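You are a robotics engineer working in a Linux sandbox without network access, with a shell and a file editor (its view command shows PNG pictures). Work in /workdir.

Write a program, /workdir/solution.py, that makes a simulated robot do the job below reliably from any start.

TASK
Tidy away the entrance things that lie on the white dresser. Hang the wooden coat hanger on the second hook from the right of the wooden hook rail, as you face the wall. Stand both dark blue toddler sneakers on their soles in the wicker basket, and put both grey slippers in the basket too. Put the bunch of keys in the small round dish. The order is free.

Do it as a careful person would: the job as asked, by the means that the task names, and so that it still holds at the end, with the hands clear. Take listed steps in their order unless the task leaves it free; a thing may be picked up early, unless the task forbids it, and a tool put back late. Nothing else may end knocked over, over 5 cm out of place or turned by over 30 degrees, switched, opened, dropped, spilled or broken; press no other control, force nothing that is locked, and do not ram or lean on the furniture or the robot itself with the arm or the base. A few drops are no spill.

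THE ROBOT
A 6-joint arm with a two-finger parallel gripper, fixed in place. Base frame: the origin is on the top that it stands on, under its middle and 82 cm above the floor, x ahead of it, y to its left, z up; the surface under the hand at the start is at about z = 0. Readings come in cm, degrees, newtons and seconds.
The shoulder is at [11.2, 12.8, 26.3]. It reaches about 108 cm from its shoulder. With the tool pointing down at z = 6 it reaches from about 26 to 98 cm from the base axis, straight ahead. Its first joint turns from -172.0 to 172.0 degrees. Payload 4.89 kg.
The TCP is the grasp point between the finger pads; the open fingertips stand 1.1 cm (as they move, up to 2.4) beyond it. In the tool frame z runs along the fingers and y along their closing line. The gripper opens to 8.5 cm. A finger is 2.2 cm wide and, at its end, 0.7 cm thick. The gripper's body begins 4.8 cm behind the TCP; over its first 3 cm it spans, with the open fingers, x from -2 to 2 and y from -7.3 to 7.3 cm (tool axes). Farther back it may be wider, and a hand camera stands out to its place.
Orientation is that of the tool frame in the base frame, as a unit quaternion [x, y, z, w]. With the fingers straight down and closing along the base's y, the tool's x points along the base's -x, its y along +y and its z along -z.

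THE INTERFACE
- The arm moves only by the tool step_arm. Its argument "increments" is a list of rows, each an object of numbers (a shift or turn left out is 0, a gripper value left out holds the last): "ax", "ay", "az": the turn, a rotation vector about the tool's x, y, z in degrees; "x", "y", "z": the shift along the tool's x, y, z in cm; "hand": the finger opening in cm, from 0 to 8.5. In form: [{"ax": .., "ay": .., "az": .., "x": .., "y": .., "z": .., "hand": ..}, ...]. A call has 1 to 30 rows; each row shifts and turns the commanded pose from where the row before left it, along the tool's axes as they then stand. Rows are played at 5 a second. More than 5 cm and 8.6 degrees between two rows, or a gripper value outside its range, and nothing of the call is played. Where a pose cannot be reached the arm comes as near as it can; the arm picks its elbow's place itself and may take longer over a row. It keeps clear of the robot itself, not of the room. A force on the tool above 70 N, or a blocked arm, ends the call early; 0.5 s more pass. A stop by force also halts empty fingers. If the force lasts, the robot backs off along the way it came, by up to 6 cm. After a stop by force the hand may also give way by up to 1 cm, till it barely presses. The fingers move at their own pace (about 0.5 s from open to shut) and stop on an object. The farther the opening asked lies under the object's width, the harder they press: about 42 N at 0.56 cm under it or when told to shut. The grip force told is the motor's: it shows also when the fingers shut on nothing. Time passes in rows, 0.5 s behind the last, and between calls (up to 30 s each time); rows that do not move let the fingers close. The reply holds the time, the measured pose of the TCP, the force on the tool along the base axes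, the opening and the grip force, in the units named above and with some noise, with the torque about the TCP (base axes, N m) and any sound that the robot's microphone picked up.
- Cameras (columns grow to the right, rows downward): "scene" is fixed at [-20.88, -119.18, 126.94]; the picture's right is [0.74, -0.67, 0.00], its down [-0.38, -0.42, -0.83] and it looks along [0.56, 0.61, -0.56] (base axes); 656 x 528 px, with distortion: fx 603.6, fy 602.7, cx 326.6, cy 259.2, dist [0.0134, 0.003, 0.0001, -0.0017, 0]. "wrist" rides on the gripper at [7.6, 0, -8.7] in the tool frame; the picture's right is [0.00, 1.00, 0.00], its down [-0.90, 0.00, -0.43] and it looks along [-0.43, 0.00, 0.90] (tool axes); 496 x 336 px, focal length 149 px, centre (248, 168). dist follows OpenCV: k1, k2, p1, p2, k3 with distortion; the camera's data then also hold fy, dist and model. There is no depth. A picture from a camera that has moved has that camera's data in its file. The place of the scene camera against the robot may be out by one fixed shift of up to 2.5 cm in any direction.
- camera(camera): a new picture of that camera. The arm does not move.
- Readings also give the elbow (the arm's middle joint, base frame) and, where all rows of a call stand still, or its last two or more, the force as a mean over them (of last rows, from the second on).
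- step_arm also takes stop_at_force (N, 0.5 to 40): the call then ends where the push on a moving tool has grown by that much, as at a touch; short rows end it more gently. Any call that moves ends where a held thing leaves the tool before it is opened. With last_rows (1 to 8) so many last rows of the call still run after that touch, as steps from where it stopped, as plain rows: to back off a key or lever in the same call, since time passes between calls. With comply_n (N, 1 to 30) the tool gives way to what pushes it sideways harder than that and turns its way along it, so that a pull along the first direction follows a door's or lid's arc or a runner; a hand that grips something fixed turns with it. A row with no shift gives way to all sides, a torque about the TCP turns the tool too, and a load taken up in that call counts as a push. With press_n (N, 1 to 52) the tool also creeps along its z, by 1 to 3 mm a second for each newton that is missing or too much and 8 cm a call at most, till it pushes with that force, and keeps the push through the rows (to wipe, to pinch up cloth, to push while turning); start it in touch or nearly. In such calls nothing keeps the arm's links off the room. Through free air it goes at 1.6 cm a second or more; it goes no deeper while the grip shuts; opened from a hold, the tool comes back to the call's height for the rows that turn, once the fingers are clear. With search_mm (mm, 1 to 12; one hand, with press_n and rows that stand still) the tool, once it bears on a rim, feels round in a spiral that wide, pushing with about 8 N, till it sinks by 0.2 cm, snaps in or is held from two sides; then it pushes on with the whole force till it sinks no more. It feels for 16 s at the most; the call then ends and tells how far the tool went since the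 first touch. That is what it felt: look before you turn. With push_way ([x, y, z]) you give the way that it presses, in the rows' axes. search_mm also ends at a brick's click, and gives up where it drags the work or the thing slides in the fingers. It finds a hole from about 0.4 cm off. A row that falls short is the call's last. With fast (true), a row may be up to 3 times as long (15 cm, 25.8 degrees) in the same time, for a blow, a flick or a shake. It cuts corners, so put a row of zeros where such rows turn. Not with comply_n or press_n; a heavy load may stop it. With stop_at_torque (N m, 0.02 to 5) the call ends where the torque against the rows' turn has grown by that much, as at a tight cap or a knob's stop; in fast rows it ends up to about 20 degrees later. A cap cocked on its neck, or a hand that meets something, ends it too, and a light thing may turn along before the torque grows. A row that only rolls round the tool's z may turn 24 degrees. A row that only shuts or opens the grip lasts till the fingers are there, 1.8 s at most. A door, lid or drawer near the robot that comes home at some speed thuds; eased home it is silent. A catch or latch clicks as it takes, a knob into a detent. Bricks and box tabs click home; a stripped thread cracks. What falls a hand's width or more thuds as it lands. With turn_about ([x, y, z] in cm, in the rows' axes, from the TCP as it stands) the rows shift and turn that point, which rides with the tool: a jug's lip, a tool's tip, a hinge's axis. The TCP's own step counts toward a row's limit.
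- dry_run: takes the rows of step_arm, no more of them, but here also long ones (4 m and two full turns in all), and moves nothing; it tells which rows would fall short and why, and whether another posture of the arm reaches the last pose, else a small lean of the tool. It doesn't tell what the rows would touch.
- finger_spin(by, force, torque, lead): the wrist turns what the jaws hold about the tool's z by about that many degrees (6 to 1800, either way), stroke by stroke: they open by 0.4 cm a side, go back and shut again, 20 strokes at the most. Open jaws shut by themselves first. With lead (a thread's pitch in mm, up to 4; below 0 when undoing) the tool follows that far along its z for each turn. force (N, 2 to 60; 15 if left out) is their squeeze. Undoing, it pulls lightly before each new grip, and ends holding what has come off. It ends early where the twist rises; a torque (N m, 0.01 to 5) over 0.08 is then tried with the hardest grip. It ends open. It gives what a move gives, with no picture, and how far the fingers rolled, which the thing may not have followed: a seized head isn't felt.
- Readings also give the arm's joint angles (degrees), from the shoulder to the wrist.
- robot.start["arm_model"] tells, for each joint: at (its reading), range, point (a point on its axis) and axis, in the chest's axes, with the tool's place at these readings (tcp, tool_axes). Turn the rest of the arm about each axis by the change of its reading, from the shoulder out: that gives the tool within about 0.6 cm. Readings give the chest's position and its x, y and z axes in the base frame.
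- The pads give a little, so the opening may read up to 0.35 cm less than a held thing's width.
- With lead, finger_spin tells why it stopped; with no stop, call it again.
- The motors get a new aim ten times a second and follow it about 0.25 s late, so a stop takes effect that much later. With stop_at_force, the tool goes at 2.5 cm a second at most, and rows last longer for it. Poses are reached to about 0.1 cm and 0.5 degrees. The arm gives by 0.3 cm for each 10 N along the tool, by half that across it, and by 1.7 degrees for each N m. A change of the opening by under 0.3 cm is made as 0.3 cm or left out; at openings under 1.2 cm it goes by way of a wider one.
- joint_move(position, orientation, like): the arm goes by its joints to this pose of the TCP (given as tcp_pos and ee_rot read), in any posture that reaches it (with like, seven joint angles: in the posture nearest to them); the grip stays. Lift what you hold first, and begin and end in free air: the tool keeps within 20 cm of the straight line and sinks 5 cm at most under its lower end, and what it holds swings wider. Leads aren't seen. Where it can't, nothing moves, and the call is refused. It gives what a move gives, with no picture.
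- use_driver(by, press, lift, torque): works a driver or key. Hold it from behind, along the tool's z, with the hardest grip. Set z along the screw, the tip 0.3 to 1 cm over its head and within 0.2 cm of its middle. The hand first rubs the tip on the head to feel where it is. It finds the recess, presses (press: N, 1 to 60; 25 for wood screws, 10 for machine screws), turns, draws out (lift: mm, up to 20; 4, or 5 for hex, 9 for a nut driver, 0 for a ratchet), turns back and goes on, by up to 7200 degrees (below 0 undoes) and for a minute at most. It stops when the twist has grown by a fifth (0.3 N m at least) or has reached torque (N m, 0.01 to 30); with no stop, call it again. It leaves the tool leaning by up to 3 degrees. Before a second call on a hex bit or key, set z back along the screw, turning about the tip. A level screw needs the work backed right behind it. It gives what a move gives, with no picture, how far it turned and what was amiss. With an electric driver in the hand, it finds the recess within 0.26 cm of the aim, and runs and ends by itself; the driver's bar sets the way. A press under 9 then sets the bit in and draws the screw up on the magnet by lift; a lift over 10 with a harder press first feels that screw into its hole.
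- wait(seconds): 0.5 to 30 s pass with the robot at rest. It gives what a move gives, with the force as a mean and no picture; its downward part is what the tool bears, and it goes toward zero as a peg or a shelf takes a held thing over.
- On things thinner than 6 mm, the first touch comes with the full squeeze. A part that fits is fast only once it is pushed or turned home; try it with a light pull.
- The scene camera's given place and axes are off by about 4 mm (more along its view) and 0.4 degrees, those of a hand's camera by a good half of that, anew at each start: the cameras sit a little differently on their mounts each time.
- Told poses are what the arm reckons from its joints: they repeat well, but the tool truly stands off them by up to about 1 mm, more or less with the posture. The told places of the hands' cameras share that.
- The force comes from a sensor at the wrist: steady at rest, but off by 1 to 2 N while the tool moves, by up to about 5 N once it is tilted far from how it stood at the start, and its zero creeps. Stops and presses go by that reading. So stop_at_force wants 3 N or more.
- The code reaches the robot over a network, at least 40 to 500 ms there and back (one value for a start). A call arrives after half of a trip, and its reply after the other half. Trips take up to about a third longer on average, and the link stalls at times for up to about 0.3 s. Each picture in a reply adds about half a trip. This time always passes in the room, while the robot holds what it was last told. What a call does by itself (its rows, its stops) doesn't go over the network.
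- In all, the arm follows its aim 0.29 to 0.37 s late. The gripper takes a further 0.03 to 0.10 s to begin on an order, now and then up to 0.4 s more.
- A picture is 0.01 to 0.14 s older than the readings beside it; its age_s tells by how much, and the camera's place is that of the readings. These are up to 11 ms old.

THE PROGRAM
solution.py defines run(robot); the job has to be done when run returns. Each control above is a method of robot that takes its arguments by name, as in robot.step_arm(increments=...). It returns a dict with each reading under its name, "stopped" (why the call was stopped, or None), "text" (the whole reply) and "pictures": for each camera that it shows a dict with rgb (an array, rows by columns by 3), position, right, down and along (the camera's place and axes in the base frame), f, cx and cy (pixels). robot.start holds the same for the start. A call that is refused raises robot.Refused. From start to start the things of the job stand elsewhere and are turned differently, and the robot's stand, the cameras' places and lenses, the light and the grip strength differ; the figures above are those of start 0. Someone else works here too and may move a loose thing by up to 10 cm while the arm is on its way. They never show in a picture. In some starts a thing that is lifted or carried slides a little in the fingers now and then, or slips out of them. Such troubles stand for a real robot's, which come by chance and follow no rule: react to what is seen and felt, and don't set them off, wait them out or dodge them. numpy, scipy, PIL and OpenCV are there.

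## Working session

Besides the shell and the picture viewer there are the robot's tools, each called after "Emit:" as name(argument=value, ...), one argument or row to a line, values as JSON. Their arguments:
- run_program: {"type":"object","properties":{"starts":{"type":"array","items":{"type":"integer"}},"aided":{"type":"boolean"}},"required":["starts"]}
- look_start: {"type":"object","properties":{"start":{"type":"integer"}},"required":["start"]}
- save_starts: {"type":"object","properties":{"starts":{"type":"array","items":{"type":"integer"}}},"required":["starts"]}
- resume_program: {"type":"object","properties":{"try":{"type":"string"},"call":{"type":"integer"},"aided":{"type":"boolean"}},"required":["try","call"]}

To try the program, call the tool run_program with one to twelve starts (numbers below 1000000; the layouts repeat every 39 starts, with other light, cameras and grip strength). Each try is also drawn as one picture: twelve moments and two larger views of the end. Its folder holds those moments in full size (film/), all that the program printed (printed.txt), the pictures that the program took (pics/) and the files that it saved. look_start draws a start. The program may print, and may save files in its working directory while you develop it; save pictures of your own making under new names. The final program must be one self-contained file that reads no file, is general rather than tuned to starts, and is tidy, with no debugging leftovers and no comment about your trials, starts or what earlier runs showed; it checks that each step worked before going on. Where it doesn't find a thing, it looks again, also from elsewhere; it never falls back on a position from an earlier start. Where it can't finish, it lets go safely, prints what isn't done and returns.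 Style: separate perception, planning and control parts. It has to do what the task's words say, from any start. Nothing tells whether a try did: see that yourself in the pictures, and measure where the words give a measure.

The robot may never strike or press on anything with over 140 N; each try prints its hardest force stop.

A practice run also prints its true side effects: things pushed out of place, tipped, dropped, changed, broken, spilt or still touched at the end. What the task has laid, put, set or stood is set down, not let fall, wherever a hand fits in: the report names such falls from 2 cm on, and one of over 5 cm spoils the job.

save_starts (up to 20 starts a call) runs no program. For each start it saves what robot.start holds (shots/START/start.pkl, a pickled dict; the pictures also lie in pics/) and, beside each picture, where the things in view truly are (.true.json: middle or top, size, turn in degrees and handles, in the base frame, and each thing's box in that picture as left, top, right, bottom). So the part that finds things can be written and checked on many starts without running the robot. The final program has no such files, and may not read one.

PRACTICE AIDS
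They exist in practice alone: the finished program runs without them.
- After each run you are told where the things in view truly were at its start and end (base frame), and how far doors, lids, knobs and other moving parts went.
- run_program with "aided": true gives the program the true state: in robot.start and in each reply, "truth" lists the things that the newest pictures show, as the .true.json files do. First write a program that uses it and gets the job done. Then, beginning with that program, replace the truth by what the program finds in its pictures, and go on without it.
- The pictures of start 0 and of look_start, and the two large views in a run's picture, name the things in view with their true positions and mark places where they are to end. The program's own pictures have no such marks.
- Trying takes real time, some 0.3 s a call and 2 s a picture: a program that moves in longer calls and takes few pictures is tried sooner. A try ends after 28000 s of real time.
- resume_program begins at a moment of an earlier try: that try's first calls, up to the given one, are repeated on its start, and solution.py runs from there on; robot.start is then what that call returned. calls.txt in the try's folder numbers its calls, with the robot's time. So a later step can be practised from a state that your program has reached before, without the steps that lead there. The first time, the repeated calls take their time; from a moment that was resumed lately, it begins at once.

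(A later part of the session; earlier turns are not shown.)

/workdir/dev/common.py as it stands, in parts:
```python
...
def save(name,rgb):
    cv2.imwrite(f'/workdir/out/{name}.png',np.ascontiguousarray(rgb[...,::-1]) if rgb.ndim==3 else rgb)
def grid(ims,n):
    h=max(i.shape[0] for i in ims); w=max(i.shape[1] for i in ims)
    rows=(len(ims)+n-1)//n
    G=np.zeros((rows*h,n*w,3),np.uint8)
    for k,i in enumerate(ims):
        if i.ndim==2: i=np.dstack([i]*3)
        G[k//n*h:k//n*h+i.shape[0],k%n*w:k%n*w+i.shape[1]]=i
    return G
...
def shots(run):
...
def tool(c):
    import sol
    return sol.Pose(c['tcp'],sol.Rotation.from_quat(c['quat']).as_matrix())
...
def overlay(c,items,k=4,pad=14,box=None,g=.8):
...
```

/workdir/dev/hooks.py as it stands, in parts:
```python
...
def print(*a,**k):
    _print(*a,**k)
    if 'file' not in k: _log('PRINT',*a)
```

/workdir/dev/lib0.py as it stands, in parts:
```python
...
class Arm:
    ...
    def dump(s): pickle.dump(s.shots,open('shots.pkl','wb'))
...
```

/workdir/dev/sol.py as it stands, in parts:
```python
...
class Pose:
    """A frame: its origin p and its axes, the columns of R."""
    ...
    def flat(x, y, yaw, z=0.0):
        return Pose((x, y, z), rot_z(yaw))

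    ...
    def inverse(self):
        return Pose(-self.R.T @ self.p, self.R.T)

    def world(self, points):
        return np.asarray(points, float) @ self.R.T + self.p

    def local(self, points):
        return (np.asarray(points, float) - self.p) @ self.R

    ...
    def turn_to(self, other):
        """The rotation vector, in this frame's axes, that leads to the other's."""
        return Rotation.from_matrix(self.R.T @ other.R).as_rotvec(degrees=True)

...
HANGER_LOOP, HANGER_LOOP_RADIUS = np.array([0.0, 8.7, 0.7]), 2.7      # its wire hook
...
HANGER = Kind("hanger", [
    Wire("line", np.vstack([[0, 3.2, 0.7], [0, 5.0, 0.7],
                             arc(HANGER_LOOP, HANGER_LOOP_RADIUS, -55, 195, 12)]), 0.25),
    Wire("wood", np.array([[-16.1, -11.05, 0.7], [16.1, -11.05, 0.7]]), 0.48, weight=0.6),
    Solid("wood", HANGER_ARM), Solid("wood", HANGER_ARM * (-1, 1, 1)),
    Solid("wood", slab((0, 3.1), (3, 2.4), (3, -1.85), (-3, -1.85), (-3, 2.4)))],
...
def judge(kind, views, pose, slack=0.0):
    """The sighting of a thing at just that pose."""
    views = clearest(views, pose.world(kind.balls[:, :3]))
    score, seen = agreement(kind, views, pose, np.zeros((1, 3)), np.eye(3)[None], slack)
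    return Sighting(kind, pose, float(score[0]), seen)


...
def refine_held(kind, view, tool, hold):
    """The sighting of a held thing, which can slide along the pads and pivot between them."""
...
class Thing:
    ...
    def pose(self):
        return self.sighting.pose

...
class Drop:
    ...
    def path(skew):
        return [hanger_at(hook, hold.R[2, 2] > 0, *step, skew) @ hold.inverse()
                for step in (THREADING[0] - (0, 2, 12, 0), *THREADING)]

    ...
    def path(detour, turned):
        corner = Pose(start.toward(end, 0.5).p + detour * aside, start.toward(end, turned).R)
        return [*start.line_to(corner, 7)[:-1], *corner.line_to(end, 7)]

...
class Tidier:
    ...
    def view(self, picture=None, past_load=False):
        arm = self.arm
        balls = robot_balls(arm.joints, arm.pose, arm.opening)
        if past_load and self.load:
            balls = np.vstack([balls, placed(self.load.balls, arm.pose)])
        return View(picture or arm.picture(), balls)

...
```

View /workdir/out/a.png

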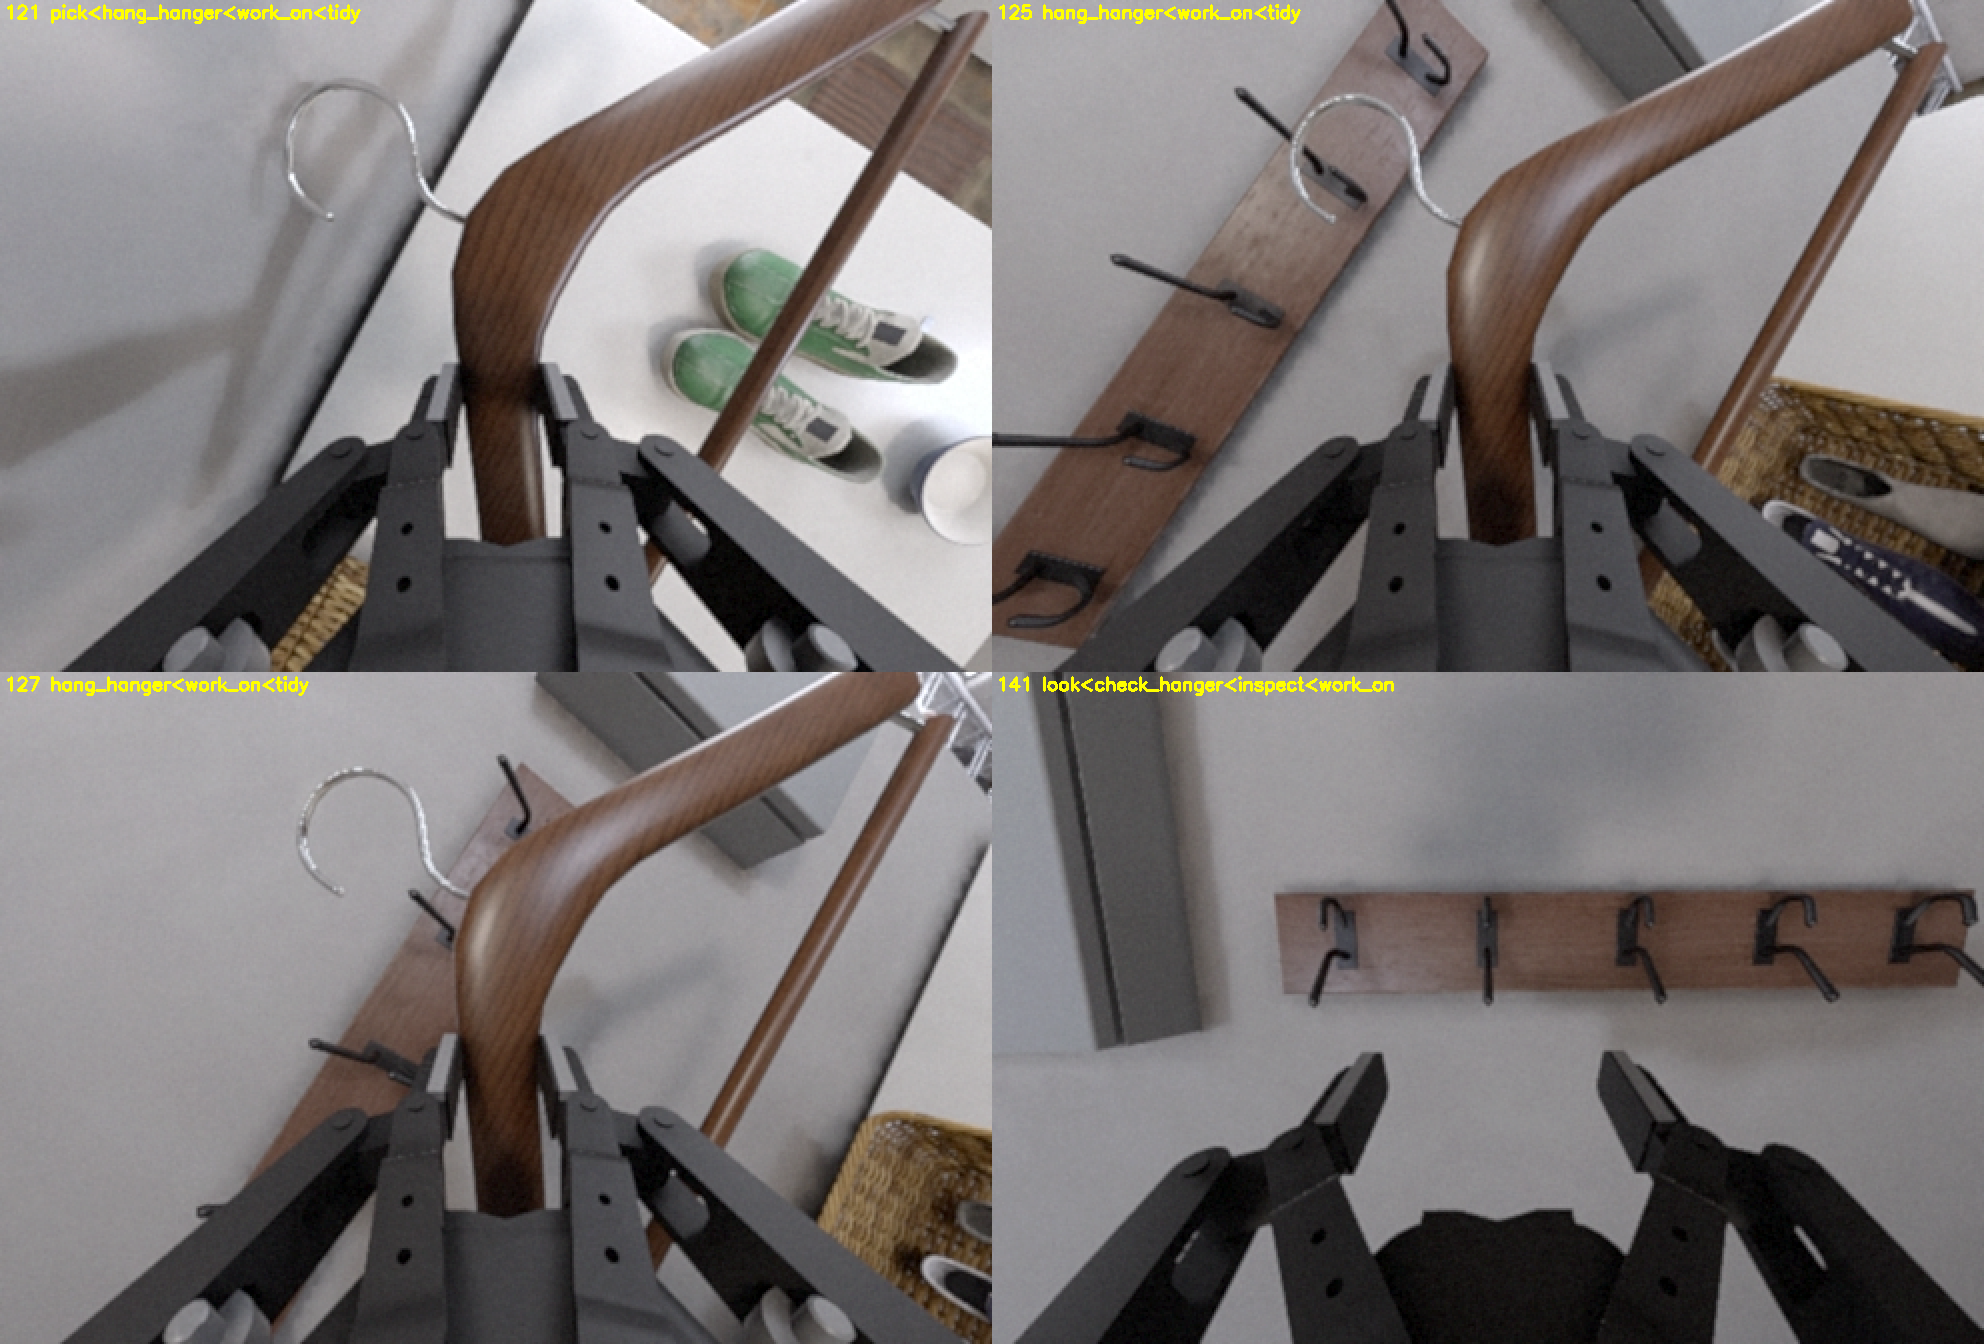

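```bash
cd /workdir/dev; cat > t30.py <<'E'
import sys,glob
from common import *
for d in sorted(glob.glob('/workdir/runs/022_*')):
    run=d.split('/')[-1]; S=shots(run)
    h=[c['T']['wooden hanger'] for c in S if 'wooden hanger' in c['T']][0]
    W=[c for c in S if c['cam']=='wrist'][0]
    print(run,{k:v for k,v in h.items() if k not in('name','box')},W['f'])
E
python3 t30.py; python3 - <<'E'
import sys; sys.path.insert(0,'/workdir/dev')
from common import *
S=shots('022_start6')
for c in S:
    if c['call'] in(121,125,127): print(c['T']['wooden hanger'])
E
grep -h "hanger.*fit<refine_held<see_load<hang" /workdir/runs/02[2]_*/log.txt | cut -c1-130
```

```text
022_start10 {'centre': [105.2, -33.5, 0.7], 'size': [36.1, 23.2, 1.4], 'yaw': -45.0, 'tilt': 0, 'foot_top_z': [0.0, 1.4]} 148.9
022_start14 {'centre': [98.1, -26.4, 0.7], 'size': [36.1, 23.2, 1.4], 'yaw': -45.0, 'tilt': 0, 'foot_top_z': [0.0, 1.4]} 148.9
022_start15 {'centre': [105.2, -33.5, 0.7], 'size': [36.1, 23.2, 1.4], 'yaw': -45.0, 'tilt': 0, 'foot_top_z': [0.0, 1.4]} 148.9
022_start16 {'centre': [105.2, -33.5, 0.7], 'size': [36.1, 23.2, 1.4], 'yaw': -45.0, 'tilt': 0, 'foot_top_z': [0.0, 1.4]} 148.9
022_start17 {'centre': [97.5, 52.6, 0.7], 'size': [36.1, 23.2, 1.4], 'yaw': 6.0, 'tilt': 0, 'foot_top_z': [0.0, 1.4]} 148.9
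022_start18 {'centre': [98.1, 50.6, 0.7], 'size': [36.1, 23.2, 1.4], 'yaw': 0.0, 'tilt': 0, 'foot_top_z': [0.0, 1.4]} 148.9
022_start19 {'centre': [26.5, 98.1, 0.7], 'size': [36.1, 23.2, 1.4], 'yaw': 45.0, 'tilt': 0, 'foot_top_z': [0.0, 1.4]} 148.9
022_start20 {'centre': [105.2, -33.5, 0.7], 'size': [36.1, 23.2, 1.4], 'yaw': -45.0, 'tilt': 0, 'foot_top_z': [0.0, 1.4]} 148.9
022_start5 {'centre': [98.1, -26.4, 0.7], 'size': [36.1, 23.2, 1.4], 'yaw': -45.0, 'tilt': 0, 'foot_top_z': [0.0, 1.4]} 148.9
022_start6 {'centre': [95.1, 47.4, 0.7], 'size': [36.1, 23.2, 1.4], 'yaw': -3.0, 'tilt': 0, 'foot_top_z': [0.0, 1.4]} 148.9
022_start8 {'centre': [98.1, 50.6, 0.7], 'size': [36.1, 23.2, 1.4], 'yaw': 0.0, 'tilt': 0, 'foot_top_z': [0.0, 1.4]} 148.9
022_start9 {'centre': [105.4, -30.3, 0.7], 'size': [36.1, 23.2, 1.4], 'yaw': -43.0, 'tilt': 0, 'foot_top_z': [0.0, 1.4]} 148.9
{'name': 'wooden hanger', 'centre': [95.3, 47.7, 16.0], 'size': [36.1, 23.2, 1.4], 'yaw': 2.0, 'tilt': 2, 'foot_top_z': [14.6, 17.3]}
{'name': 'wooden hanger', 'centre': [52.6, 37.4, 50.2], 'size': [36.1, 23.2, 1.4], 'yaw': -2.0, 'tilt': 73, 'foot_top_z': [37.5, 62.9]}
{'name': 'wooden hanger', 'centre': [52.5, 38.9, 62.2], 'size': [36.1, 23.2, 1.4], 'yaw': -4.0, 'tilt': 79, 'foot_top_z': [49.6, 74.7]}
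[108] refine hanger 0.48 seen 0.9 at [ 80.  -17.8  50.1] yaw -43 tilt 64 | err [1.4 0.5 0.3] 0 ttilt 72 (0.2s) fit<refine_held<see
[110] refine hanger 0.46 seen 0.9 at [ 82.  -16.4  61.7] yaw -44 tilt 61 | err [ 2.2  0.4 -0.1] 1 ttilt 73 (0.2s) fit<refine_held<
[137] refine hanger 0.49 seen 0.9 at [ 73.2 -10.1  49.9] yaw -46 tilt 58 | err [ 0.4 -0.   0.1] -3 ttilt 58 (0.2s) fit<refine_held
[139] refine hanger 0.48 seen 0.9 at [74.2 -9.2 62.3] yaw -45 tilt 63 | err [ 0.5 -0.   0.1] -3 ttilt 63 (0.2s) fit<refine_held<se
[108] refine hanger 0.51 seen 0.9 at [ 78.9 -18.4  50.3] yaw -48 tilt 69 | err [0.1 0.5 0. ] -6 ttilt 72 (0.2s) fit<refine_held<se
[110] refine hanger 0.54 seen 0.8 at [ 80.5 -16.9  62.5] yaw -49 tilt 67 | err [-0.   0.1  0.2] -5 ttilt 67 (0.2s) fit<refine_held
[109] refine hanger 0.45 seen 0.9 at [ 79.9 -18.1  50.4] yaw -41 tilt 62 | err [1.4 0.6 0.1] 2 ttilt 56 (0.2s) fit<refine_held<see
[111] refine hanger 0.44 seen 0.9 at [64.8 43.9 50.3] yaw 4 tilt 59 | err [ 0.8  0.3 -0.1] 0 ttilt 62 (0.2s) fit<refine_held<see_l
[113] refine hanger 0.45 seen 0.9 at [64.3 46.6 61.9] yaw 5 tilt 57 | err [ 1.2  1.  -0.1] 6 ttilt 67 (0.2s) fit<refine_held<see_l
[120] refine hanger 0.55 seen 0.8 at [68.7 44.5 49.5] yaw 2 tilt 59 | err [-0.  -0.   0.2] -4 ttilt 58 (0.2s) fit<refine_held<see_
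[122] refine hanger 0.55 seen 0.8 at [68.8 45.4 62.2] yaw 0 tilt 63 | err [ 0.  -0.1  0.2] -5 ttilt 63 (0.2s) fit<refine_held<see_
[143] refine hanger 0.58 seen 0.7 at [10.5 72.7 50.1] yaw 40 tilt 65 | err [0.1 0.4 0.2] -5 ttilt 64 (0.2s) fit<refine_held<see_lo
[145] refine hanger 0.57 seen 0.7 at [ 9.5 73.8 62.3] yaw 40 tilt 63 | err [0.2 0.2 0.3] -6 ttilt 63 (0.2s) fit<refine_held<see_lo
[109] refine hanger 0.47 seen 0.9 at [ 80.4 -16.7  49.5] yaw -40 tilt 58 | err [ 0.2  0.3 -0. ] -4 ttilt 57 (0.2s) fit<refine_held
[111] refine hanger 0.49 seen 0.9 at [ 81.  -16.5  62.5] yaw -44 tilt 63 | err [0.2 0.3 0.1] -3 ttilt 62 (0.2s) fit<refine_held<se
[176] refine hanger 0.48 seen 0.9 at [ 73.3 -10.4  50. ] yaw -39 tilt 60 | err [0.2 0.  0.1] 2 ttilt 59 (0.2s) fit<refine_held<see
[178] refine hanger 0.49 seen 0.9 at [74.6 -9.4 62.1] yaw -47 tilt 61 | err [0.2 0.1 0. ] 0 ttilt 60 (0.1s) fit<refine_held<see_lo
[125] refine hanger 0.48 seen 0.9 at [54.  39.3 50.1] yaw 3 tilt 58 | err [1.4 1.4 0.3] 5 ttilt 73 (0.1s) fit<refine_held<see_load
[127] refine hanger 0.47 seen 0.9 at [54.4 40.9 62.2] yaw -2 tilt 65 | err [1.9 1.4 0.3] 2 ttilt 79 (0.2s) fit<refine_held<see_loa
[112] refine hanger 0.55 seen 0.7 at [68.7 44.5 49.8] yaw -5 tilt 64 | err [ 0.1  0.6 -0.1] -8 ttilt 64 (0.2s) fit<refine_held<see
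[114] refine hanger 0.54 seen 0.7 at [68.7 45.9 62.3] yaw -3 tilt 64 | err [-0.1  0.4  0. ] -7 ttilt 64 (0.2s) fit<refine_held<see
[111] refine hanger 0.51 seen 0.9 at [ 76.1 -14.2  50.2] yaw -47 tilt 63 | err [0.1 0.1 0.2] -2 ttilt 62 (0.2s) fit<refine_held<se
[113] refine hanger 0.51 seen 0.9 at [ 77.1 -13.   62.3] yaw -45 tilt 64 | err [0.1 0.1 0.1] -2 ttilt 63 (0.2s) fit<refine_held<se
```

```bash
cd /workdir/dev; cat > t31.py <<'E'
import sys
from common import *
import sol
from sol import *
ims=[]
for run,call in (('022_start6',121),('022_start10',105),('022_start9',107),('022_start14',133)):
    S=shots(run); c=[c for c in S if c['call']==call and c['cam']=='wrist'][0]; h=c['T']['wooden hanger']
    true=Pose.flat(h['centre'][0],h['centre'][1],h['yaw'],h['centre'][2]-.7)
    V=view(c); t=tool(c)
    f=refine_held(HANGER,V,t,t.inverse()@true)
    print(run,h,'true score',round(judge(HANGER,[V],true).score,2),'fit',round(f.score,2),true.local(f.pose.p).round(1),true.turn_to(f.pose).round(1), 'loop err tool',(t.local(f.pose.world(HANGER_LOOP))-t.local(true.world(HANGER_LOOP))).round(1))
    ims.append(overlay(c,[(HANGER,true,(0,255,0)),(HANGER,f.pose,(255,0,0))],k=2.4,box=(110,0,496,290)))
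save('a',grid(ims,2))
E
python3 t31.py
```

```text
022_start6 {'name': 'wooden hanger', 'centre': [95.3, 47.7, 16.0], 'size': [36.1, 23.2, 1.4], 'yaw': 2.0, 'tilt': 2, 'foot_top_z': [14.6, 17.3]} true score 0.35 fit 0.45 [ 0.3 -0.   0.3] [ 0.3 -2.8  1.4] loop err tool [ 0.2  0.1 -0.3]
022_start10 {'name': 'wooden hanger', 'centre': [105.3, -33.6, 15.9], 'size': [36.1, 23.2, 1.4], 'yaw': -44.0, 'tilt': 2, 'foot_top_z': [14.5, 17.3]} true score 0.32 fit 0.45 [0.3 0.4 0. ] [ 0.3 -3.7  1.6] loop err tool [ 0.2 -0.3  0. ]
022_start9 {'name': 'wooden hanger', 'centre': [105.7, -30.1, 15.8], 'size': [36.1, 23.2, 1.4], 'yaw': -41.0, 'tilt': 6, 'foot_top_z': [13.3, 18.3]} true score 0.27 fit 0.47 [ 0.  -0.1  0.2] [-6.2  1.1  1.3] loop err tool [-0.4 -0.   0.7]
022_start14 {'name': 'wooden hanger', 'centre': [98.5, -26.0, 16.2], 'size': [36.1, 23.2, 1.4], 'yaw': -36.0, 'tilt': 0, 'foot_top_z': [15.4, 17.1]} true score 0.4 fit 0.46 [ 0.2  0.2 -1.4] [-7.8 -4.3  0.9] loop err tool [-0.7 -0.2  2.5]
```

View /workdir/out/a.png

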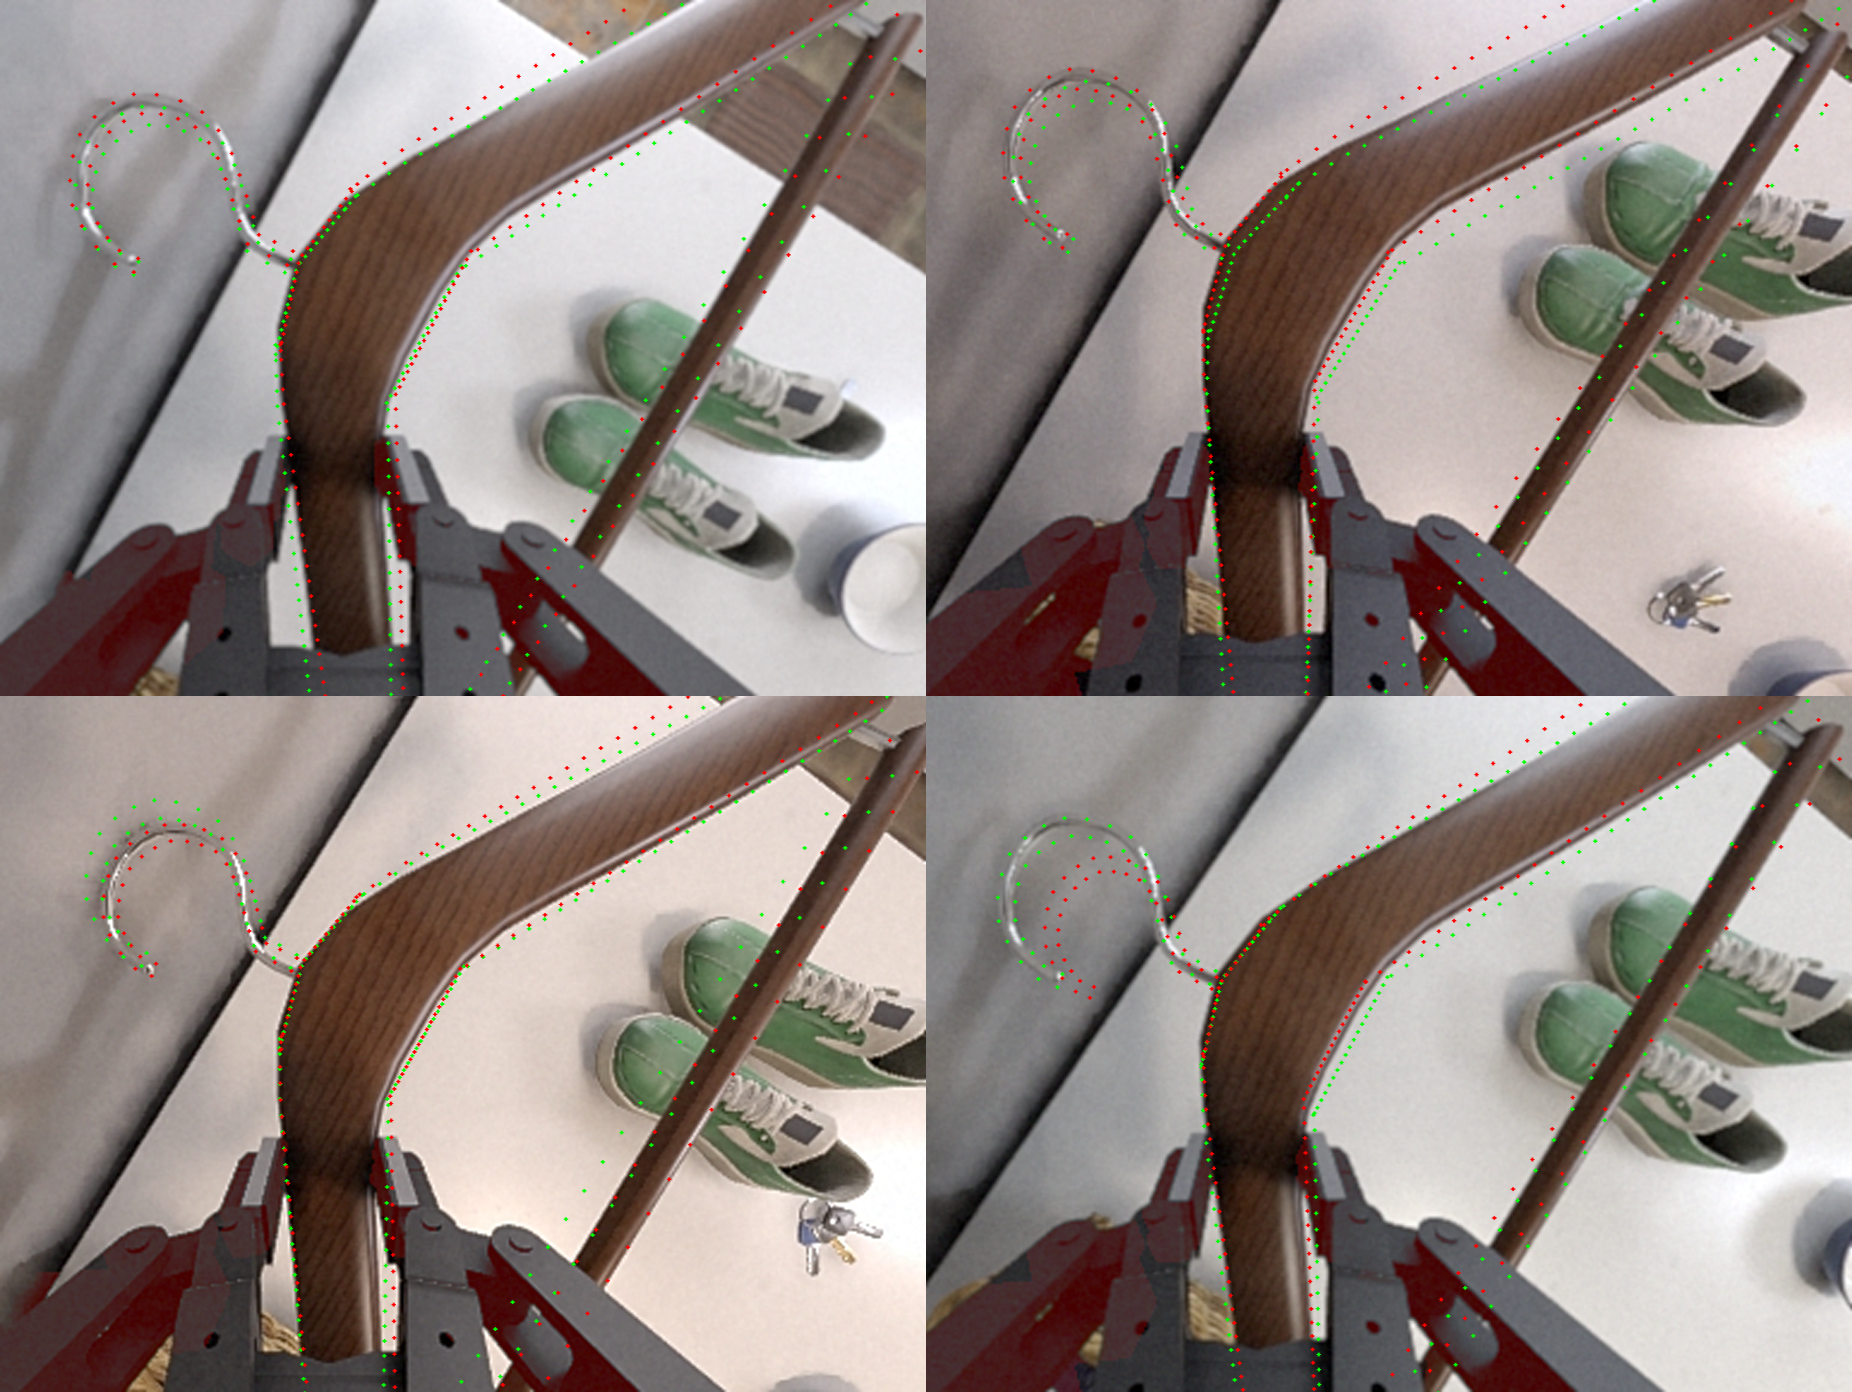

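```bash
cd /workdir/dev; ls /workdir/runs | sed 's/_start.*//' | sort | uniq -c | tr '\n' ' '; cat > t32.py <<'E'
import sys,glob,os,pickle
from common import *
import sol
from sol import *
D=[]
for d in sorted(glob.glob('/workdir/runs/*')):
    run=d.split('/')[-1]
    if not os.path.exists(d+'/shots.pkl'): continue
    try: S=shots(run)
    except Exception as e: print(run,e); continue
    last=None
    for c in S:
        if c['cam']!='wrist' or 'wooden hanger' not in c['T']: continue
        h=c['T']['wooden hanger']; t=tool(c)
        if 'centre' not in h: continue
        if h.get('tilt')==0 and h['centre'][2]<1 and t.p[2]<4.5 and np.linalg.norm(t.local(h['centre']))<13:
            last=t.inverse()@Pose.flat(*h['centre'][:2],h['yaw'])
        if 2.5<c['width']<4.2 and np.linalg.norm(t.local(h['centre']))<14 and h['centre'][2]>5:
            c=dict(c); c['run']=run; c['prior']=last; c['h']=h; c.pop('truth'); c.pop('T'); D.append(c)
print(len(D),sum(c['prior'] is not None for c in D))
for c in D: print(c['run'],c['call'],c['prior'] is not None,round(c['width'],1),c['h']['tilt'],end=' | ')
pickle.dump(D,open('held.pkl','wb'))
E
python3 t32.py
```

```text
      1 003       1 004       1 005       1 006       3 007       6 008       1 009       2 010       2 011       1 012       4 013       2 014       2 015       1 016       6 017       4 018       1 019       1 020       3 021      12 022 003_start0 'quat'
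004_start0 'quat'
96 96
012_start0 251 True 3.4 1 | 012_start0 254 True 3.3 59 | 012_start0 256 True 3.3 64 | 012_start0 259 True 3.3 65 | 012_start0 265 True 3.3 76 | 013_start1 137 True 3.4 5 | 013_start1 141 True 3.3 60 | 013_start1 143 True 3.3 63 | 013_start2 127 True 3.4 0 | 013_start2 129 True 3.4 69 | 013_start2 131 True 3.4 64 | 013_start3 104 True 3.3 9 | 013_start3 108 True 3.3 61 | 013_start3 110 True 3.3 62 | 013_start4 101 True 3.3 9 | 013_start4 105 True 3.3 61 | 013_start4 107 True 3.3 63 | 017_start10 293 True 3.4 27 | 017_start10 297 True 3.4 60 | 017_start10 299 True 3.4 64 | 017_start5 114 True 3.4 5 | 017_start5 118 True 3.4 57 | 017_start5 120 True 3.4 64 | 017_start6 110 True 3.4 7 | 017_start6 114 True 3.4 65 | 017_start6 116 True 3.4 68 | 017_start6 146 True 3.4 2 | 017_start6 149 True 3.4 67 | 017_start6 151 True 3.4 66 | 017_start6 180 True 3.4 3 | 017_start6 184 True 3.4 62 | 017_start6 186 True 3.4 63 | 017_start6 214 True 3.4 4 | 017_start6 217 True 3.4 72 | 017_start6 219 True 3.4 67 | 017_start7 124 True 3.4 3 | 017_start7 127 True 3.4 63 | 017_start7 129 True 3.4 63 | 017_start8 161 True 3.1 14 | 017_start8 174 True 3.4 0 | 017_start8 177 True 3.3 51 | 017_start8 179 True 3.3 60 | 017_start9 115 True 3.4 2 | 017_start9 119 True 3.4 64 | 017_start9 121 True 3.3 60 | 017_start9 140 True 3.4 3 | 017_start9 144 True 3.4 62 | 017_start9 146 True 3.3 59 | 018_start5 175 True 3.4 4 | 018_start5 179 True 3.4 58 | 018_start5 181 True 3.4 63 | 018_start6 121 True 3.4 7 | 018_start6 125 True 3.4 65 | 018_start6 127 True 3.4 67 | 018_start8 133 True 3.1 16 | 018_start8 289 True 3.6 2 | 018_start8 291 True 3.6 64 | 018_start8 293 True 3.6 65 | 018_start9 251 True 3.4 1 | 018_start9 255 True 3.4 59 | 018_start9 257 True 3.3 60 | 022_start10 105 True 3.4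 2 | 022_start10 108 True 3.4 72 | 022_start10 110 True 3.4 73 | 022_start14 133 True 3.4 0 | 022_start14 137 True 3.3 58 | 022_start14 139 True 3.3 63 | 022_start15 105 True 3.4 0 | 022_start15 108 True 3.4 72 | 022_start15 110 True 3.4 67 | 022_start16 105 True 3.2 45 | 022_start16 109 True 3.2 56 | 022_start17 107 True 3.3 48 | 022_start17 111 True 3.3 62 | 022_start17 113 True 3.3 67 | 022_start18 117 True 3.4 1 | 022_start18 120 True 3.3 58 | 022_start18 122 True 3.3 63 | 022_start19 139 True 3.4 1 | 022_start19 143 True 3.4 64 | 022_start19 145 True 3.4 63 | 022_start20 105 True 3.4 8 | 022_start20 109 True 3.3 57 | 022_start20 111 True 3.3 62 | 022_start5 172 True 3.3 29 | 022_start5 176 True 3.3 59 | 022_start5 178 True 3.2 60 | 022_start6 121 True 3.4 2 | 022_start6 125 True 3.4 73 | 022_start6 127 True 3.4 79 | 022_start8 109 True 3.4 0 | 022_start8 112 True 3.4 64 | 022_start8 114 True 3.4 64 | 022_start9 107 True 3.4 6 | 022_start9 111 True 3.3 62 | 022_start9 113 True 3.3 63 | 
```

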